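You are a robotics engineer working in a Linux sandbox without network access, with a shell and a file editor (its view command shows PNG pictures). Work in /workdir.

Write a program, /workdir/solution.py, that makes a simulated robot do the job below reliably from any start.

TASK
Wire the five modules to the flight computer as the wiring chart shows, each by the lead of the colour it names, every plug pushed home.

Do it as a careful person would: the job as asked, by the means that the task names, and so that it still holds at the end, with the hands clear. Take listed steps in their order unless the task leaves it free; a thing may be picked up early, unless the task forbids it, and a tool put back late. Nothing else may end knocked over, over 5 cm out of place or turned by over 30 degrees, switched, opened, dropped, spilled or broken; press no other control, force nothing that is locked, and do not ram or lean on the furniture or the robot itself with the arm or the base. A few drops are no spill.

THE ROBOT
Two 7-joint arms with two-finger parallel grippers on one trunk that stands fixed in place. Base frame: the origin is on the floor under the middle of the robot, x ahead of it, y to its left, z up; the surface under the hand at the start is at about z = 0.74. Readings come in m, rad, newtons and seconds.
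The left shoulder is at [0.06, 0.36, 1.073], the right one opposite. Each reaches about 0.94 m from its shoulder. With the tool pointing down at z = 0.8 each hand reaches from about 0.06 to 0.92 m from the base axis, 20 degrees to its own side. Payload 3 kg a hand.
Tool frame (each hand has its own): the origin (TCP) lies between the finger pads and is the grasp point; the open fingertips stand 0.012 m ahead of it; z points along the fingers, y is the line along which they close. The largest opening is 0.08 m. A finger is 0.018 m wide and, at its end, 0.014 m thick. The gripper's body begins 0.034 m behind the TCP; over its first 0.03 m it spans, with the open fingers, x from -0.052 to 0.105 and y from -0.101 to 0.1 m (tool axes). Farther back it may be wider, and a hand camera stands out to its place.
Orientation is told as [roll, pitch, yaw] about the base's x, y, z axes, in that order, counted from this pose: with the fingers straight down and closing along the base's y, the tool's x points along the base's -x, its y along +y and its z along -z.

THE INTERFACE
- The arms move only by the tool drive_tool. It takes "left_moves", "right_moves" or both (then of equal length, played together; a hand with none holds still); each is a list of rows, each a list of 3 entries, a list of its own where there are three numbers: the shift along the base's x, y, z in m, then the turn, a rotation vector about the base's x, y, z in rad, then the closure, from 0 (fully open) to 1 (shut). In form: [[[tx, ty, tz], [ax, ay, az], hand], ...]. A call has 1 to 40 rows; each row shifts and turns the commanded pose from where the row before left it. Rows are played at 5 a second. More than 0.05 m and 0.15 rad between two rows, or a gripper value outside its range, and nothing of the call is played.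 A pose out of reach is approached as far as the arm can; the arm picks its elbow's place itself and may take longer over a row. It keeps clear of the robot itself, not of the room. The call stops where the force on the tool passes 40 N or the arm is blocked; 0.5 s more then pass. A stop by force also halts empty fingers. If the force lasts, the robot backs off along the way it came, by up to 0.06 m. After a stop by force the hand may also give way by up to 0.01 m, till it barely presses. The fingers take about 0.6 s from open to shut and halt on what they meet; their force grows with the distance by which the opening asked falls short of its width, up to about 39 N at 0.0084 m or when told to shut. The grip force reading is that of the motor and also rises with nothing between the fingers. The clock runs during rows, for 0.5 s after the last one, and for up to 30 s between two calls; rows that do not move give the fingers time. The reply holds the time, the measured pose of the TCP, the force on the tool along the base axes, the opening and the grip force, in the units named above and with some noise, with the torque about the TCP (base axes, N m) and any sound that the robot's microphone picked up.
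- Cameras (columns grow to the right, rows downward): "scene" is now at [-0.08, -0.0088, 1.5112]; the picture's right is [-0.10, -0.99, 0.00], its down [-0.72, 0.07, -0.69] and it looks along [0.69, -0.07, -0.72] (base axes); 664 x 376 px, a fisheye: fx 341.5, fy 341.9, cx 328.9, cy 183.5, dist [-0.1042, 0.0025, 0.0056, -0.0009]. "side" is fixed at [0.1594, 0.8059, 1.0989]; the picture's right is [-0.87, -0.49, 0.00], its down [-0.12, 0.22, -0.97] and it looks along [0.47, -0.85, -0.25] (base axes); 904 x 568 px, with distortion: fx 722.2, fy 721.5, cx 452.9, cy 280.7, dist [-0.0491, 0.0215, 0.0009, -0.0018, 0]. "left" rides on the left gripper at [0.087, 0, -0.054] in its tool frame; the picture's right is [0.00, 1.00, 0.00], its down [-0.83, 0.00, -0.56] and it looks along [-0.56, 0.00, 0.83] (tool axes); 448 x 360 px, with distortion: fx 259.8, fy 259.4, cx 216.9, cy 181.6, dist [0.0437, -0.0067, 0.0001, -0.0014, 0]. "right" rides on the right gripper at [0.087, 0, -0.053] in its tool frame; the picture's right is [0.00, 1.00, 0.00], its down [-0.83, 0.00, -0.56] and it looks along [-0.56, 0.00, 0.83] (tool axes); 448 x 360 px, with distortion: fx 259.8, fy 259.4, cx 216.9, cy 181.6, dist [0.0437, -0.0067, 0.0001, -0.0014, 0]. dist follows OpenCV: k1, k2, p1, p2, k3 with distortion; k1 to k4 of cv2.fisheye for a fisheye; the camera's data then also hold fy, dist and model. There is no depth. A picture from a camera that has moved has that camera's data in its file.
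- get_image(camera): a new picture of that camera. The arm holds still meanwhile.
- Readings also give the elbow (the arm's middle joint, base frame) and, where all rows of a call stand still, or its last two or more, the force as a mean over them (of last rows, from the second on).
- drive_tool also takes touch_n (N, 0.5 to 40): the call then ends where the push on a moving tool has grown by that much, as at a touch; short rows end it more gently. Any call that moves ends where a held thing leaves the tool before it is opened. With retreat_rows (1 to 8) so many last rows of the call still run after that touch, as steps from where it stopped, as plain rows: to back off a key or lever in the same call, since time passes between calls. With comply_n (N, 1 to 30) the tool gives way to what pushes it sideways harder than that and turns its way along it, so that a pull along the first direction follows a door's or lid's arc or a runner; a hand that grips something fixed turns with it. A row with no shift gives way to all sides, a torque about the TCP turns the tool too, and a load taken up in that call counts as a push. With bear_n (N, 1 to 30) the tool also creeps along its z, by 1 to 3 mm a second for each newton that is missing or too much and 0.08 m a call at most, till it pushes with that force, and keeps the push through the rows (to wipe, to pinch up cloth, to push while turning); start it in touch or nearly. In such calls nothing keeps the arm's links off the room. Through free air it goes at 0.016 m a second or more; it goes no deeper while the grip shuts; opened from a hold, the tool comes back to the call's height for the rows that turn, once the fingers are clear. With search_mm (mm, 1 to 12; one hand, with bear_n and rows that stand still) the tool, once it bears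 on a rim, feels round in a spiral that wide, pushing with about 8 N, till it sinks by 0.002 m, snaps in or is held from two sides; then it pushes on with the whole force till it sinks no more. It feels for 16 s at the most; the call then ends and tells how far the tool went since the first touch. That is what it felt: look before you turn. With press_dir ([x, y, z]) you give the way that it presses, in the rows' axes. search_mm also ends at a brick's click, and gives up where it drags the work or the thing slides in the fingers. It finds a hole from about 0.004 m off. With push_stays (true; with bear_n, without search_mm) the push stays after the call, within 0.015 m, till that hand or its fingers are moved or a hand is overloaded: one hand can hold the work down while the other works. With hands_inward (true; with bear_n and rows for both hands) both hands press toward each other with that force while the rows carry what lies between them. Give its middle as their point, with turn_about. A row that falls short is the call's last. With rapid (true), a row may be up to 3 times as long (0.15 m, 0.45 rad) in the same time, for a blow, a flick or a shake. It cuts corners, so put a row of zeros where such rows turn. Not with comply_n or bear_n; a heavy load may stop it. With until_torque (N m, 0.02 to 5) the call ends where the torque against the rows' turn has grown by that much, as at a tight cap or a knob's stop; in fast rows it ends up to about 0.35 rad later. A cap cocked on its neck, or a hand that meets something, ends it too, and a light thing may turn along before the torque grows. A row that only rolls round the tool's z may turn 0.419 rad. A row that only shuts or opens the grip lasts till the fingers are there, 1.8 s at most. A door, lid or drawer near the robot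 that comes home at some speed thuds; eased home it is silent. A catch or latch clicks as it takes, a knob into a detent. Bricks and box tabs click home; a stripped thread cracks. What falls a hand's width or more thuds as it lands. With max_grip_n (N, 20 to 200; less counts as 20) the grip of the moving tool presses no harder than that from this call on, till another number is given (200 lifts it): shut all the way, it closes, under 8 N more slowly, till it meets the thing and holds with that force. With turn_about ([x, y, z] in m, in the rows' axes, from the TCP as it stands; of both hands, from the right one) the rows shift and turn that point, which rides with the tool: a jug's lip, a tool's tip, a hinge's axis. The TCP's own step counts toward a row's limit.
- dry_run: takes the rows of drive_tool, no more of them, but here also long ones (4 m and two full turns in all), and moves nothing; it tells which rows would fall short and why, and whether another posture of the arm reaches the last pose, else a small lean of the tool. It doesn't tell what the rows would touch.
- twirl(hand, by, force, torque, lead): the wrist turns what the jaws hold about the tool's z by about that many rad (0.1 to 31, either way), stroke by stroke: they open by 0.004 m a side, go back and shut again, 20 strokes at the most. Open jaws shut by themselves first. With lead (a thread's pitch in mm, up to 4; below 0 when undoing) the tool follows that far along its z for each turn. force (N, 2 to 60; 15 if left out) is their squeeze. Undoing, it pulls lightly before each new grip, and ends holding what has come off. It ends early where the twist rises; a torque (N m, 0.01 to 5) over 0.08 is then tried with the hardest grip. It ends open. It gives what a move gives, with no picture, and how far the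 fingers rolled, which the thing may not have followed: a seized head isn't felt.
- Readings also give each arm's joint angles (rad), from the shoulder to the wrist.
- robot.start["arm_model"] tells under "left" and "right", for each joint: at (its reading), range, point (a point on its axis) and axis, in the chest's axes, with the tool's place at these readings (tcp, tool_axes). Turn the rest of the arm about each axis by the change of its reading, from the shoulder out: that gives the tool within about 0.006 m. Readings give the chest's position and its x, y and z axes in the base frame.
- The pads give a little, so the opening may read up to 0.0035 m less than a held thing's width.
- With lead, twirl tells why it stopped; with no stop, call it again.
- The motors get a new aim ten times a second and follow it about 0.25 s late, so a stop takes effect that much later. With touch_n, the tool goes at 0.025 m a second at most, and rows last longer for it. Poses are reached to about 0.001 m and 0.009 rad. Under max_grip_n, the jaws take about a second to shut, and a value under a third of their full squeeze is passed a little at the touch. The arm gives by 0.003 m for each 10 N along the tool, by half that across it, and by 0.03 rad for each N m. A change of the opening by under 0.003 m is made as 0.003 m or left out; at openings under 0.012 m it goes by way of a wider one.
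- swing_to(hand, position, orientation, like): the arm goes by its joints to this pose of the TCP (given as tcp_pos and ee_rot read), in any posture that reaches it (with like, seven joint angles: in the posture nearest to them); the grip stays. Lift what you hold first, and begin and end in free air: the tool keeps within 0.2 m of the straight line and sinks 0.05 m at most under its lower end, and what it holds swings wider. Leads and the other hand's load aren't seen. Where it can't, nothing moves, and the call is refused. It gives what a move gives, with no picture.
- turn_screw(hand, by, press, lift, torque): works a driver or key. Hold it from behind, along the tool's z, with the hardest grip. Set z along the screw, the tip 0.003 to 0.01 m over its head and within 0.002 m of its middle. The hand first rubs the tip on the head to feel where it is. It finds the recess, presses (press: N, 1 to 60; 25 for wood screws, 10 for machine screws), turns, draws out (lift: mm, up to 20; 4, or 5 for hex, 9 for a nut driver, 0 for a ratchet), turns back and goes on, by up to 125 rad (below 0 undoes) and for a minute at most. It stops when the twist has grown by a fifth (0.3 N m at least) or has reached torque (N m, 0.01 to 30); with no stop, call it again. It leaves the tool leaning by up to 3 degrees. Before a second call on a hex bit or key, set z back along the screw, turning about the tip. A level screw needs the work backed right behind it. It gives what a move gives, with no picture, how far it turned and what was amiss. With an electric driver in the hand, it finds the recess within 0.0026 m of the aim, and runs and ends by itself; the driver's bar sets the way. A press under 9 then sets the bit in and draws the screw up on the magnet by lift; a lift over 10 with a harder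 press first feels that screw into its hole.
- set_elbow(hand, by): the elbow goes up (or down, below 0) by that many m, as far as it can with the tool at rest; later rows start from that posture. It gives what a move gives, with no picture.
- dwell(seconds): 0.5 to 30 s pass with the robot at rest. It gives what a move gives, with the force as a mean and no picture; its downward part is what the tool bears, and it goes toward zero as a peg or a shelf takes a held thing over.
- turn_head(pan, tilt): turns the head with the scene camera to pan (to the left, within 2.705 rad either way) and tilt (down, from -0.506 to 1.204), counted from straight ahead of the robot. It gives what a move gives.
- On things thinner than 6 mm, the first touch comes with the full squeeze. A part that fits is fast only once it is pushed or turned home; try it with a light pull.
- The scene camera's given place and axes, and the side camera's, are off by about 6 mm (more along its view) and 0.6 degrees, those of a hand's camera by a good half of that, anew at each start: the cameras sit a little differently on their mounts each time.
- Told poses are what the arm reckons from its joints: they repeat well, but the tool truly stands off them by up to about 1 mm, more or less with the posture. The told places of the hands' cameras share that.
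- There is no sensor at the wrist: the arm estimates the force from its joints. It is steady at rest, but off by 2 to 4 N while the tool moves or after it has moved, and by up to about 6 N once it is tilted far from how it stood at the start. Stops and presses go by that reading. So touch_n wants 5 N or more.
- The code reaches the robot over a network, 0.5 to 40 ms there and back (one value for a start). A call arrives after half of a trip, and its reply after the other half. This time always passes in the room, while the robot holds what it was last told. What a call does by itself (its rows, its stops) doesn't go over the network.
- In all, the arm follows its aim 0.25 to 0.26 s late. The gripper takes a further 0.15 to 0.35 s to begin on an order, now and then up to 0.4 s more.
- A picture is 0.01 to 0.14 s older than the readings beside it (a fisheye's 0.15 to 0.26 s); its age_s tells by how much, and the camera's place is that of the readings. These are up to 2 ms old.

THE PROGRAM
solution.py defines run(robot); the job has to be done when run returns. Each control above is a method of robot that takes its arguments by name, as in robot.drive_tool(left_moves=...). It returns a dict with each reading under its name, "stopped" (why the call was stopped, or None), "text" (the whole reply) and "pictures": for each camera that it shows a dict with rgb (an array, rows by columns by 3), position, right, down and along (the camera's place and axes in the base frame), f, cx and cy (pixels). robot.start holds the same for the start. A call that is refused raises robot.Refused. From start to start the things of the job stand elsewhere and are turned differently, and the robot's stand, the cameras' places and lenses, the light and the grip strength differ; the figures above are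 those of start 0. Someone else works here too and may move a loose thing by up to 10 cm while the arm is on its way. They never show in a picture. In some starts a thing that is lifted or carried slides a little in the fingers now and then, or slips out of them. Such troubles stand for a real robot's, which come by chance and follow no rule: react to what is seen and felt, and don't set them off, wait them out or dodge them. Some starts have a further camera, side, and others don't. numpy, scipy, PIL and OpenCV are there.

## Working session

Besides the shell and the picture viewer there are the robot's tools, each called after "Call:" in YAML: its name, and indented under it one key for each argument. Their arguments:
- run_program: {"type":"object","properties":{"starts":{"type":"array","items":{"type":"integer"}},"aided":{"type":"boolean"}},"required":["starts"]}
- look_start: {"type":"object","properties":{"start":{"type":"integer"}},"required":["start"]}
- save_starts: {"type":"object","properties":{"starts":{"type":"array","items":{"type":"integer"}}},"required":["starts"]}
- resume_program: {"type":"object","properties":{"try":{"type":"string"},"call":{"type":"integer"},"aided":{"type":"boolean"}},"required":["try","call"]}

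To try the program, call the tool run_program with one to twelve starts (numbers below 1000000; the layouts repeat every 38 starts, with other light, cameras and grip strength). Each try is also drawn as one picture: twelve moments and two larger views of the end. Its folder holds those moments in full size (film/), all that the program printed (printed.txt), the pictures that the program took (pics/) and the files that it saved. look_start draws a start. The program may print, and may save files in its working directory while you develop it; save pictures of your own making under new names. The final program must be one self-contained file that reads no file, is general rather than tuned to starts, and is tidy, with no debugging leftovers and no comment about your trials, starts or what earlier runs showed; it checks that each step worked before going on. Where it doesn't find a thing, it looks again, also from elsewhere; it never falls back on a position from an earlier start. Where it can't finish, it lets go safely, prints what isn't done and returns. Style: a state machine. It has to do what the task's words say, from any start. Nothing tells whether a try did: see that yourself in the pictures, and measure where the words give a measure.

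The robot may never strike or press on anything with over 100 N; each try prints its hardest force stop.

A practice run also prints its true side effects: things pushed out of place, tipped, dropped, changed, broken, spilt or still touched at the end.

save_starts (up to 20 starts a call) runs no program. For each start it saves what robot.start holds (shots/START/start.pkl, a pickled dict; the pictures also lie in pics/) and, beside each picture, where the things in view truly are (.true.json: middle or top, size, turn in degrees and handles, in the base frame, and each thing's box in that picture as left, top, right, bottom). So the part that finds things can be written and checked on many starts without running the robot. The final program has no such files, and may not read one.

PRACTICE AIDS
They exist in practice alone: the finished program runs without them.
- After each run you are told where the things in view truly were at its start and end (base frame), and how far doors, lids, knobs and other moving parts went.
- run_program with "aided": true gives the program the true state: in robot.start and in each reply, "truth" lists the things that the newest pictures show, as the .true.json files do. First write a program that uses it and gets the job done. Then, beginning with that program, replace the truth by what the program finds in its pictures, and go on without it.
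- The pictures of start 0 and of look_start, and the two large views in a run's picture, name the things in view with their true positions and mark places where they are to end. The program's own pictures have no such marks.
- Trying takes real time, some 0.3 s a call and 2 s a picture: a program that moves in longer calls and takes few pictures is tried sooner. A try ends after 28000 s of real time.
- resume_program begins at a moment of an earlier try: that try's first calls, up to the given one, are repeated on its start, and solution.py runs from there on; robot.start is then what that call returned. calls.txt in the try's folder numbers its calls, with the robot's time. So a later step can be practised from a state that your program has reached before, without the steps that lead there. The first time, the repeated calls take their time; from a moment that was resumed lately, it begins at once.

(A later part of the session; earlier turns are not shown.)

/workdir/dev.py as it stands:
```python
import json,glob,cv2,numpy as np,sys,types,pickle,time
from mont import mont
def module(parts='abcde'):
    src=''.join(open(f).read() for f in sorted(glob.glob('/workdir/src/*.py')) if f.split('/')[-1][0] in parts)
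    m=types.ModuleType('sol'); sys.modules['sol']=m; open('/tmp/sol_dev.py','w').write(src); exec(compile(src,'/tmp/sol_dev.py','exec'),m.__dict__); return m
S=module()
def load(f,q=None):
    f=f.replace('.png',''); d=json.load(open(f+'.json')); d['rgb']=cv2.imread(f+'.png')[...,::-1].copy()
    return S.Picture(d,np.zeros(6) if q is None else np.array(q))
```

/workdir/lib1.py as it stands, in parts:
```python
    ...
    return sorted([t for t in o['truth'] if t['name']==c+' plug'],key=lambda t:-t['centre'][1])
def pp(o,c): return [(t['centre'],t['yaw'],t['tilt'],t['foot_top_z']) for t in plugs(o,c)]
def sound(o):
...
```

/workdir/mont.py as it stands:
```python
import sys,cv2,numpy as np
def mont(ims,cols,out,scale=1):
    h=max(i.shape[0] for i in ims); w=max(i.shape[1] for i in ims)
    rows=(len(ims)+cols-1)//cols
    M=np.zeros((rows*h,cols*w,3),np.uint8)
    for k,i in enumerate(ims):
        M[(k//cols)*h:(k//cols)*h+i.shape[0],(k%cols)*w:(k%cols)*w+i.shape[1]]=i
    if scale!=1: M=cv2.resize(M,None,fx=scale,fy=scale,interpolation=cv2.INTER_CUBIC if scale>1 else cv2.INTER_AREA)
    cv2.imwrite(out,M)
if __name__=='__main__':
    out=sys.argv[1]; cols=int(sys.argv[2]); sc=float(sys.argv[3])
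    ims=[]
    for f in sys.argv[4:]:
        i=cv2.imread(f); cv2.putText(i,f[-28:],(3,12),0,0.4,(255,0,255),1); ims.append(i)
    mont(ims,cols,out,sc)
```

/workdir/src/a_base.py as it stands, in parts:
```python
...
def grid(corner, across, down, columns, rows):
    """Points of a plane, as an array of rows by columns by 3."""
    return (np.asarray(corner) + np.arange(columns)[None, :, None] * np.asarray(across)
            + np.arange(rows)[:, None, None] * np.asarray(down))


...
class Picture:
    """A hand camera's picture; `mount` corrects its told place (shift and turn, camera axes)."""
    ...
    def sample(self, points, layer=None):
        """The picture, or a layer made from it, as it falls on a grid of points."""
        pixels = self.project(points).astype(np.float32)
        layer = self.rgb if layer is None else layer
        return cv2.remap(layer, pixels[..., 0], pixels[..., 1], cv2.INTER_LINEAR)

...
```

Call:
run_program:
  starts: [2,3,7,11,15,16,20,26]
  aided: true

```text
start 2: the program ran to its end; ended at 118 s after 103 calls; force stops 0; side effects: none; picture: runs/018_start2/film.png
truly, at the start (base frame, m): white lead middle [0.62, 0.145, 0.743]; white plug middle [0.643, 0.384, 0.746], turned -6.0 degrees; white plug middle [0.632, -0.092, 0.746], turned -167.0 degrees; green lead middle [0.453, 0.124, 0.743]; green plug middle [0.455, 0.364, 0.746], turned -1.0 degrees; green plug middle [0.45, -0.117, 0.746], turned 179.0 degrees; yellow lead middle [0.599, 0.07, 0.745]; yellow plug middle [0.536, 0.296, 0.746], turned 2.0 degrees; yellow plug middle [0.644, -0.157, 0.746], turned 173.0 degrees; blue lead middle [0.569, -0.083, 0.743]; blue plug middle [0.604, 0.154, 0.747], turned -1.0 degrees; blue plug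 middle [0.551, -0.323, 0.747], turned 180.0 degrees; red lead middle [0.621, 0.018, 0.744]; red plug middle [0.65, 0.255, 0.746], turned -2.0 degrees; red plug middle [0.571, -0.215, 0.746], turned 167.0 degrees; wiring chart middle [0.851, 0.04, 0.885], turned -90.0 degrees
truly, at the end (base frame, m): white lead middle [0.62, 0.145, 0.743]; white plug middle [0.643, 0.384, 0.746], turned -6.0 degrees; white plug middle [0.632, -0.092, 0.746], turned -167.0 degrees; green lead middle [0.453, 0.124, 0.743]; green plug middle [0.455, 0.364, 0.746], turned -1.0 degrees; green plug middle [0.45, -0.117, 0.746], turned 179.0 degrees; yellow lead middle [0.599, 0.07, 0.745]; yellow plug middle [0.536, 0.296, 0.746], turned 2.0 degrees; yellow plug middle [0.644, -0.157, 0.746], turned 173.0 degrees; blue lead middle [0.569, -0.083, 0.743]; blue plug middle [0.604, 0.154, 0.747], turned -1.0 degrees; blue plug middle [0.551, -0.323, 0.747], turned 180.0 degrees; red lead middle [0.621, 0.018, 0.744]; red plug middle [0.65, 0.255, 0.746], turned -2.0 degrees; red plug middle [0.571, -0.215, 0.746], turned 167.0 degrees
coarse [0.6794 0.0857 0.7763]
left [0.6844 0.0856 0.7737] 0.0026 [-0.7 -0.3  4.7  0.6  2.4  3.4] (28, np.float64(0.1214686064944317))
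right [0.6842 0.0849 0.7739] 0.0006 [-1.5 -0.3  1.4  1.9  3.1 -1.5] (29, np.float64(0.08232070530047508))

start 3: the program ran to its end; ended at 118 s after 103 calls; force stops 0; side effects: none; picture: runs/018_start3/film.png
truly, at the start (base frame, m): white lead middle [0.675, 0.147, 0.743]; white plug middle [0.655, 0.387, 0.746], turned 4.0 degrees; white plug middle [0.705, -0.092, 0.746], turned -172.0 degrees; green lead middle [0.505, 0.082, 0.743]; green plug middle [0.493, 0.322, 0.746], turned 3.0 degrees; green plug middle [0.516, -0.158, 0.746], turned -177.0 degrees; yellow lead middle [0.612, -0.016, 0.743]; yellow plug middle [0.64, 0.222, 0.746], turned -1.0 degrees; yellow plug middle [0.567, -0.252, 0.746], turned 168.0 degrees; blue lead middle [0.663, -0.121, 0.744]; blue plug middle [0.684, 0.117, 0.747], turned -14.0 degrees; blue plug middle [0.66, -0.362, 0.747], turned 173.0 degrees; red lead middle [0.631, -0.216, 0.743]; red plug middle [0.721, 0.005, 0.747], turned -31.0 degrees; red plug middle [0.572, -0.449, 0.746], turned 165.0 degrees; wiring chart middle [0.905, -0.09, 0.885], turned -89.0 degrees
truly, at the end (base frame, m): white lead middle [0.675, 0.147, 0.743]; white plug middle [0.655, 0.387, 0.746], turned 4.0 degrees; white plug middle [0.705, -0.092, 0.746], turned -172.0 degrees; green lead middle [0.505, 0.082, 0.743]; green plug middle [0.493, 0.322, 0.746], turned 3.0 degrees; green plug middle [0.516, -0.158, 0.746], turned -177.0 degrees; yellow lead middle [0.612, -0.016, 0.743]; yellow plug middle [0.64, 0.222, 0.746], turned -1.0 degrees; yellow plug middle [0.567, -0.252, 0.746], turned 168.0 degrees; blue lead middle [0.663, -0.121, 0.744]; blue plug middle [0.684, 0.117, 0.747], turned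 -14.0 degrees; blue plug middle [0.66, -0.362, 0.747], turned 173.0 degrees; red lead middle [0.631, -0.216, 0.743]; red plug middle [0.721, 0.005, 0.747], turned -31.0 degrees; red plug middle [0.572, -0.449, 0.746], turned 165.0 degrees
coarse [ 0.7281 -0.0099  0.7734]
left [ 0.7355 -0.0143  0.7737] -0.001 [-2.4  4.4  6.3  0.3 -7.2  1.3] (28, np.float64(0.1657386272967676))
right [ 0.7352 -0.0148  0.7736] -0.0044 [-1.   1.  -0.6  1.4  1.   2. ] (33, np.float64(0.09560041077401138))

start 7: the program ran to its end; ended at 122 s after 103 calls; force stops 0; side effects: none; picture: runs/018_start7/film.png
truly, at the start (base frame, m): white lead middle [0.597, 0.164, 0.746]; white plug middle [0.581, 0.401, 0.746], turned -1.0 degrees; white plug middle [0.573, -0.057, 0.747], turned 142.0 degrees; green lead middle [0.471, 0.109, 0.743]; green plug middle [0.493, 0.348, 0.746], turned -5.0 degrees; green plug middle [0.449, -0.131, 0.746], turned 175.0 degrees; yellow lead middle [0.625, -0.052, 0.745]; yellow plug middle [0.545, 0.164, 0.746], turned 42.0 degrees; yellow plug middle [0.648, -0.289, 0.746], turned -176.0 degrees; blue lead middle [0.602, 0.027, 0.744]; blue plug middle [0.549, 0.26, 0.747], turned 16.0 degrees; blue plug middle [0.61, -0.21, 0.747], turned 174.0 degrees; red lead middle [0.488, -0.007, 0.743]; red plug middle [0.51, 0.233, 0.746], turned -6.0 degrees; red plug middle [0.475, -0.247, 0.746], turned 178.0 degrees; wiring chart middle [0.849, -0.015, 0.885], turned -90.0 degrees
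truly, at the end (base frame, m): white lead middle [0.597, 0.164, 0.746]; white plug middle [0.581, 0.401, 0.746], turned -1.0 degrees; white plug middle [0.573, -0.057, 0.747], turned 142.0 degrees; green lead middle [0.471, 0.109, 0.743]; green plug middle [0.493, 0.348, 0.746], turned -5.0 degrees; green plug middle [0.449, -0.131, 0.746], turned 175.0 degrees; yellow lead middle [0.625, -0.052, 0.745]; yellow plug middle [0.545, 0.164, 0.746], turned 42.0 degrees; yellow plug middle [0.648, -0.289, 0.746], turned -176.0 degrees; blue lead middle [0.602, 0.027, 0.744]; blue plug middle [0.549, 0.26, 0.747], turned 16.0 degrees; blue plug middle [0.61, -0.21, 0.747], turned 174.0 degrees; red lead middle [0.488, -0.007, 0.743]; red plug middle [0.51, 0.233, 0.746], turned -6.0 degrees; red plug middle [0.475, -0.247, 0.746], turned 178.0 degrees
coarse [0.6807 0.0845 0.7797]
left [0.6851 0.0855 0.7735] 0.0033 [-1.9 -2.9  7.5  1.8  8.7 -0.7] (29, np.float64(0.17623433013824297))
right [0.6816 0.0873 0.7733] -0.0128 [ 1.8 -1.7  8.6 -3.2 -1.1 11.8] (28, np.float64(0.15691887948270278))

start 11: the program ran to its end; ended at 119 s after 103 calls; force stops 0; side effects: none; picture: runs/018_start11/film.png
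truly, at the start (base frame, m): white lead middle [0.726, 0.262, 0.743]; white plug middle [0.764, 0.495, 0.746], turned -13.0 degrees; white plug middle [0.765, 0.036, 0.746], turned -156.0 degrees; green lead middle [0.56, 0.027, 0.743]; green plug middle [0.589, 0.266, 0.746], turned -7.0 degrees; green plug middle [0.531, -0.212, 0.746], turned 173.0 degrees; yellow lead middle [0.62, -0.074, 0.744]; yellow plug middle [0.672, 0.142, 0.746], turned -45.0 degrees; yellow plug middle [0.636, -0.309, 0.746], turned 172.0 degrees; blue lead middle [0.655, 0.036, 0.744]; blue plug middle [0.675, 0.273, 0.747], turned -20.0 degrees; blue plug middle [0.664, -0.204, 0.747], turned 177.0 degrees; red lead middle [0.589, 0.014, 0.745]; red plug middle [0.613, 0.245, 0.747], turned -28.0 degrees; red plug middle [0.573, -0.222, 0.746], turned 165.0 degrees
truly, at the end (base frame, m): white lead middle [0.726, 0.262, 0.743]; white plug middle [0.764, 0.495, 0.746], turned -13.0 degrees; white plug middle [0.765, 0.036, 0.746], turned -156.0 degrees; green lead middle [0.56, 0.027, 0.743]; green plug middle [0.589, 0.266, 0.746], turned -7.0 degrees; green plug middle [0.531, -0.212, 0.746], turned 173.0 degrees; yellow lead middle [0.62, -0.074, 0.744]; yellow plug middle [0.672, 0.142, 0.746], turned -45.0 degrees; yellow plug middle [0.636, -0.309, 0.746], turned 172.0 degrees; blue lead middle [0.655, 0.036, 0.744]; blue plug middle [0.675, 0.273, 0.747], turned -20.0 degrees; blue plug middle [0.664, -0.204, 0.747], turned 177.0 degrees; red lead middle [0.589, 0.014, 0.745]; red plug middle [0.613, 0.245, 0.747], turned -28.0 degrees; red plug middle [0.573, -0.222, 0.746], turned 165.0 degrees
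truly, parts that move: door lever turns from 0 (shut) to 40 (open) degrees: -0 at the start, -0 to -0 on the way, -0 at the end
coarse [0.7788 0.0821 0.7744]
left [0.785  0.0859 0.7737] 0.0005 [ 1.2 -0.8  6.1 -8.3  7.6 -0.7] (28, np.float64(0.13171545476393476))
right [0.785  0.0858 0.7744] 0.0038 [-0.9  2.4  5.   1.8 -2.  -5.3] (33, np.float64(0.13640250839677037))

start 15: the program ran to its end; ended at 123 s after 103 calls; force stops 0; side effects: none; picture: runs/018_start15/film.png
truly, at the start (base frame, m): white lead middle [0.731, 0.08, 0.744]; white plug middle [0.787, 0.315, 0.746], turned -14.0 degrees; white plug middle [0.66, -0.148, 0.747], turned 156.0 degrees; green lead middle [0.535, -0.028, 0.743]; green plug middle [0.533, 0.213, 0.746], turned 1.0 degrees; green plug middle [0.538, -0.268, 0.746], turned -179.0 degrees; yellow lead middle [0.626, -0.088, 0.743]; yellow plug middle [0.596, 0.15, 0.746], turned 7.0 degrees; yellow plug middle [0.657, -0.327, 0.746], turned -173.0 degrees; blue lead middle [0.676, -0.092, 0.744]; blue plug middle [0.637, 0.147, 0.747], turned 6.0 degrees; blue plug middle [0.741, -0.325, 0.747], turned -160.0 degrees; red lead middle [0.693, -0.174, 0.743]; red plug middle [0.698, 0.066, 0.746], turned -2.0 degrees; red plug middle [0.685, -0.414, 0.746], turned -179.0 degrees
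truly, at the end (base frame, m): white lead middle [0.731, 0.08, 0.744]; white plug middle [0.787, 0.315, 0.746], turned -14.0 degrees; white plug middle [0.66, -0.148, 0.747], turned 156.0 degrees; green lead middle [0.535, -0.028, 0.743]; green plug middle [0.533, 0.213, 0.746], turned 1.0 degrees; green plug middle [0.538, -0.268, 0.746], turned -179.0 degrees; yellow lead middle [0.626, -0.088, 0.743]; yellow plug middle [0.596, 0.15, 0.746], turned 7.0 degrees; yellow plug middle [0.657, -0.327, 0.746], turned -173.0 degrees; blue lead middle [0.676, -0.092, 0.744]; blue plug middle [0.637, 0.147, 0.747], turned 6.0 degrees; blue plug middle [0.741, -0.325, 0.747], turned -160.0 degrees; red lead middle [0.693, -0.174, 0.743]; red plug middle [0.698, 0.066, 0.746], turned -2.0 degrees; red plug middle [0.685, -0.414, 0.746], turned -179.0 degrees
coarse [ 0.7826 -0.0669  0.7699]
left [ 0.7862 -0.0655  0.7734] -0.0073 [ 0.9  3.3  0.6 -4.1 -1.7  5.3] (29, np.float64(0.2775077541961082))
right [ 0.7851 -0.0637  0.7736] -0.0001 [-2.5 -1.1  1.6 -0.3 -4.3 -0.8] (29, np.float64(0.1610754450160812))

start 16: the program ran to its end; ended at 115 s after 103 calls; force stops 0; side effects: none; picture: runs/018_start16/film.png
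truly, at the start (base frame, m): white lead middle [0.626, 0.012, 0.743]; white plug middle [0.607, 0.252, 0.746], turned 6.0 degrees; white plug middle [0.643, -0.228, 0.75], turned -174.0 degrees; green lead middle [0.554, -0.024, 0.743]; green plug middle [0.525, 0.213, 0.746], turned 4.0 degrees; green plug middle [0.579, -0.261, 0.746], turned -175.0 degrees; yellow lead middle [0.553, -0.109, 0.744]; yellow plug middle [0.616, 0.117, 0.75], turned -32.0 degrees; yellow plug middle [0.551, -0.348, 0.746], turned 179.0 degrees; blue lead middle [0.649, -0.123, 0.743]; blue plug middle [0.655, 0.119, 0.747], turned -2.0 degrees; blue plug middle [0.642, -0.366, 0.747], turned 178.0 degrees; red lead middle [0.466, -0.075, 0.743]; red plug middle [0.479, 0.165, 0.746], turned -3.0 degrees; red plug middle [0.453, -0.316, 0.746], turned 177.0 degrees; wiring chart middle [0.851, -0.06, 0.885], turned -90.0 degrees
truly, at the end (base frame, m): white lead middle [0.626, 0.012, 0.743]; white plug middle [0.607, 0.252, 0.746], turned 6.0 degrees; white plug middle [0.643, -0.228, 0.75], turned -174.0 degrees; green lead middle [0.554, -0.024, 0.743]; green plug middle [0.525, 0.213, 0.746], turned 4.0 degrees; green plug middle [0.579, -0.261, 0.746], turned -175.0 degrees; yellow lead middle [0.553, -0.109, 0.744]; yellow plug middle [0.616, 0.117, 0.75], turned -32.0 degrees; yellow plug middle [0.551, -0.348, 0.746], turned 179.0 degrees; blue lead middle [0.649, -0.123, 0.743]; blue plug middle [0.655, 0.119, 0.747], turned -2.0 degrees; blue plug middle [0.642, -0.366, 0.747], turned 178.0 degrees; red lead middle [0.466, -0.075, 0.743]; red plug middle [0.479, 0.165, 0.746], turned -3.0 degrees; red plug middle [0.453, -0.316, 0.746], turned 177.0 degrees
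coarse [ 0.6832 -0.0127  0.7744]
left [ 0.6836 -0.0144  0.7745] -0.001 [-1.5  0.4 -0.3 -0.8  1.4 -6.3] (31, np.float64(0.3053725610442086))
right [ 0.6855 -0.0144  0.7727] 0.0021 [ 1.2 -0.6  3.5  0.1  5.6 -0.2] (32, np.float64(0.19213108464057885))

start 20: the program ran to its end; ended at 120 s after 103 calls; force stops 0; side effects: none; picture: runs/018_start20/film.png
truly, at the start (base frame, m): white lead middle [0.547, 0.258, 0.743]; white plug middle [0.536, 0.496, 0.746], turned 7.0 degrees; white plug middle [0.593, 0.026, 0.746], turned -167.0 degrees; green lead middle [0.438, 0.183, 0.743]; green plug middle [0.473, 0.42, 0.746], turned -8.0 degrees; green plug middle [0.404, -0.053, 0.746], turned 178.0 degrees; yellow lead middle [0.541, 0.027, 0.743]; yellow plug middle [0.489, 0.254, 0.746], turned 0.0 degrees; yellow plug middle [0.586, -0.199, 0.746], turned 168.0 degrees; blue lead middle [0.564, 0.035, 0.745]; blue plug middle [0.623, 0.268, 0.747], turned -9.0 degrees; blue plug middle [0.514, -0.199, 0.747], turned 176.0 degrees; red lead middle [0.426, -0.071, 0.744]; red plug middle [0.406, 0.166, 0.746], turned 0.0 degrees; red plug middle [0.436, -0.311, 0.746], turned -176.0 degrees; wiring chart middle [0.803, 0.022, 0.885], turned -89.0 degrees
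truly, at the end (base frame, m): white lead middle [0.547, 0.258, 0.743]; white plug middle [0.536, 0.496, 0.746], turned 7.0 degrees; white plug middle [0.593, 0.026, 0.746], turned -167.0 degrees; green lead middle [0.438, 0.183, 0.743]; green plug middle [0.473, 0.42, 0.746], turned -8.0 degrees; green plug middle [0.404, -0.053, 0.746], turned 178.0 degrees; yellow lead middle [0.541, 0.027, 0.743]; yellow plug middle [0.489, 0.254, 0.746], turned 0.0 degrees; yellow plug middle [0.586, -0.199, 0.746], turned 168.0 degrees; blue lead middle [0.564, 0.035, 0.745]; blue plug middle [0.623, 0.268, 0.747], turned -9.0 degrees; blue plug middle [0.514, -0.199, 0.747], turned 176.0 degrees; red lead middle [0.426, -0.071, 0.744]; red plug middle [0.406, 0.166, 0.746], turned 0.0 degrees; red plug middle [0.436, -0.311, 0.746], turned -176.0 degrees
coarse [0.6347 0.0843 0.7736]
left [0.6336 0.0858 0.7743] 0.0056 [ 1.2  1.3 -1.6  6.  -1.6  0.8] (33, np.float64(0.3914594608561117))
right [0.6336 0.0857 0.7743] 0.0126 [ 1.5  2.7 -8.1 10.  12.2 -5.1] (33, np.float64(0.30229331490297545))

start 26: the program ran to its end; ended at 119 s after 103 calls; force stops 0; side effects: none; picture: runs/018_start26/film.png
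truly, at the start (base frame, m): white lead middle [0.642, 0.143, 0.744]; white plug middle [0.624, 0.383, 0.746], turned 5.0 degrees; white plug middle [0.668, -0.096, 0.747], turned -172.0 degrees; green lead middle [0.444, 0.099, 0.743]; green plug middle [0.443, 0.34, 0.746], turned 1.0 degrees; green plug middle [0.434, -0.142, 0.748], turned 175.0 degrees; yellow lead middle [0.522, 0.059, 0.743]; yellow plug middle [0.485, 0.297, 0.746], turned 9.0 degrees; yellow plug middle [0.559, -0.178, 0.746], turned -171.0 degrees; blue lead middle [0.656, -0.107, 0.743]; blue plug middle [0.657, 0.132, 0.747], turned 6.0 degrees; blue plug middle [0.655, -0.348, 0.747], turned 179.0 degrees; red lead middle [0.46, -0.043, 0.743]; red plug middle [0.49, 0.196, 0.746], turned -7.0 degrees; red plug middle [0.43, -0.282, 0.746], turned 173.0 degrees; wiring chart middle [0.851, 0.041, 0.885], turned -91.0 degrees
truly, at the end (base frame, m): white lead middle [0.642, 0.143, 0.744]; white plug middle [0.624, 0.383, 0.746], turned 5.0 degrees; white plug middle [0.668, -0.096, 0.747], turned -172.0 degrees; green lead middle [0.444, 0.099, 0.743]; green plug middle [0.443, 0.34, 0.746], turned 1.0 degrees; green plug middle [0.434, -0.142, 0.748], turned 175.0 degrees; yellow lead middle [0.522, 0.059, 0.743]; yellow plug middle [0.485, 0.297, 0.746], turned 9.0 degrees; yellow plug middle [0.559, -0.178, 0.746], turned -171.0 degrees; blue lead middle [0.656, -0.107, 0.743]; blue plug middle [0.657, 0.132, 0.747], turned 6.0 degrees; blue plug middle [0.655, -0.348, 0.747], turned 179.0 degrees; red lead middle [0.46, -0.043, 0.743]; red plug middle [0.49, 0.196, 0.746], turned -7.0 degrees; red plug middle [0.43, -0.282, 0.746], turned 173.0 degrees
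coarse [0.6899 0.0813 0.7726]
left [0.6846 0.0847 0.7742] -0.0076 [ 3.4 -1.8 -5.4 -2.7 -1.5  1.6] (33, np.float64(0.1315722146830467))
right [0.6855 0.0855 0.7746] -0.005 [ 4.2 -0.9 -1.4 -3.5  0.4 -0.8] (31, np.float64(0.10029149168752838))
```

```bash
cd /workdir; cat >> dev.py <<'E'
def data(run):
    info,log=pickle.load(open(glob.glob(f'/workdir/runs/{run}/data.pkl')[0],'rb'))
    for x in log: x['p']=S.Picture(x['pic'],info[x['side']]['mount'] if x['side'] in info else np.zeros(6))
    return info,log
def bgr(x): return np.ascontiguousarray(x[...,::-1])
STARTS=(2,3,7,11,15,16,20,26)
E
cat > t5.py <<'E'
from dev import *
ims=[]
for s in STARTS:
    info,log=data(f'018_start{s}')
    for h in('left','right'):
        x=[x for x in log if x['tag']=='over' and x['side']==h][0 if s%2 else 1]
        ims.append(bgr(x['p'].rgb[:300]))
mont(ims,4,'v/a.png',1)
E
python3 t5.py
```

```text
(no output)
```

View /workdir/v/a.png

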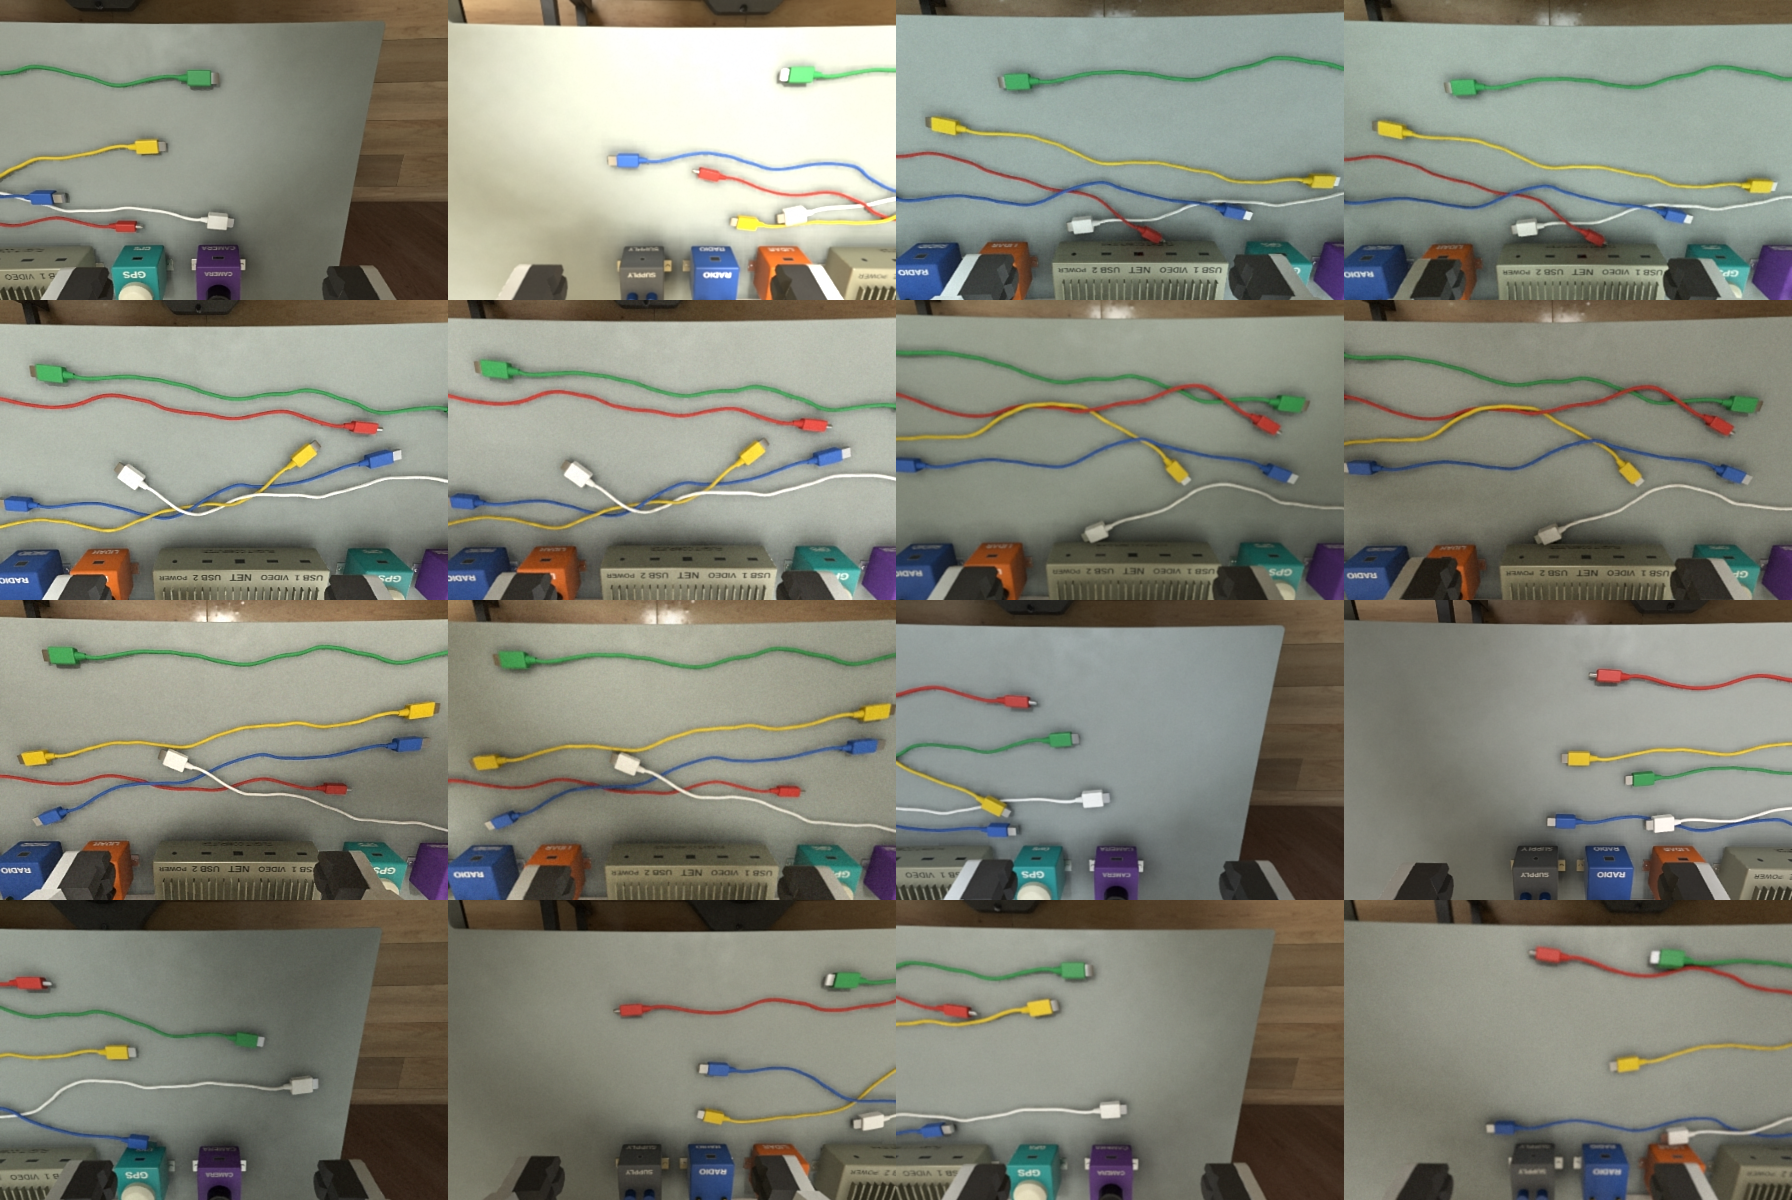

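```bash
cd /workdir; cat > t5.py <<'E'
from dev import *
ims=[]
for s in (2,16,26,20):
    info,log=data(f'018_start{s}')
    for x in [x for x in log if x['tag'].startswith('close')][(9 if s!=20 else 3):][:6]:
        ims.append(bgr(x['p'].rgb[90:270,70:370]))
for s in (2,11,15):
    info,log=data(f'018_start{s}')
    for x in [x for x in log if x['tag']=='chart']: ims.append(bgr(x['p'].rgb[60:270,70:370][::-1,::-1]))
mont(ims,6,'v/a.png',1)
E
python3 t5.py
```

```text
(no output)
```

View /workdir/v/a.png

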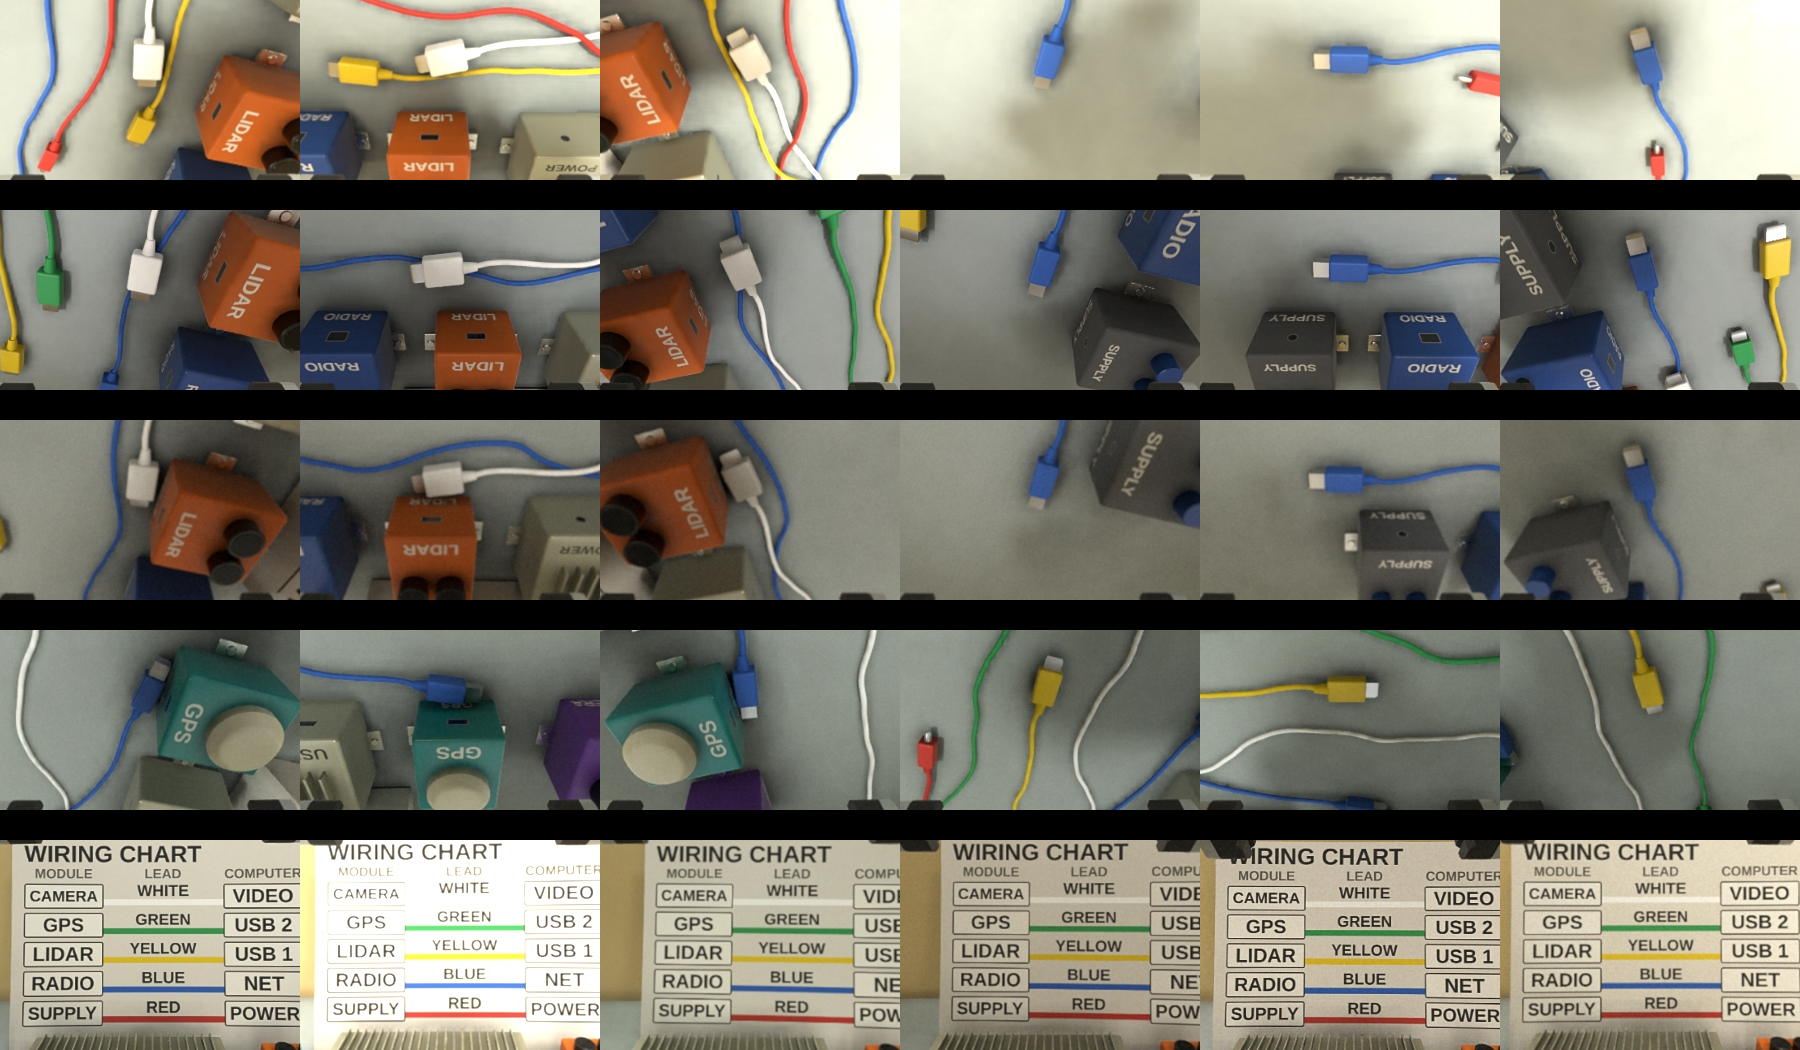

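```bash
cd /workdir; cat > t5.py <<'E'
from dev import *
ims=[]; seen={}
for s in (3,7,11,15,16):
    info,log=data(f'018_start{s}')
    cl=[x for x in log if x['tag'].startswith('close')]
    for i in range(0,len(cl),3):
        x=cl[i+1]; name=x['tag'][6:]
        t=min([t for t in x['truth'] if t['name']==name],key=lambda t:np.linalg.norm(np.array(t['centre'])-x['p'].place))
        if seen.get(name,0)>=2 or t['foot_top_z'][1]-.74>t['size'][1]+.0005: continue
        seen[name]=seen.get(name,0)+1
        a=np.radians(t['yaw']+90); ax=np.array([np.cos(a),np.sin(a),0]); n=np.array([-ax[1],ax[0],0]); c=np.array(t['centre'])
        for xx,z in((x,t['size'][1]/2),(cl[i],t['size'][1]/2)):
            c[2]=.74+z; k=.000125
            im=bgr(xx['p'].sample(S.grid(c-ax*.035+n*.018,ax*k,-n*k,560,288)))
            for v in range(-30,31,5): im[::8,int((v/1e3+.035)/k)]=(255,0,255); cv2.putText(im,str(v),(int((v/1e3+.035)/k)-8,12),0,.35,(0,0,0),1)
            for v in range(-15,16,5): im[int((v/1e3+.018)/k),::8]=(255,0,255)
            ims.append(im)
print(seen); mont(ims,4,'v/a.png',.85)
E
python3 t5.py
```

```text
{'white plug': 2, 'blue plug': 2, 'red plug': 2, 'yellow plug': 2, 'green plug': 1}
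```

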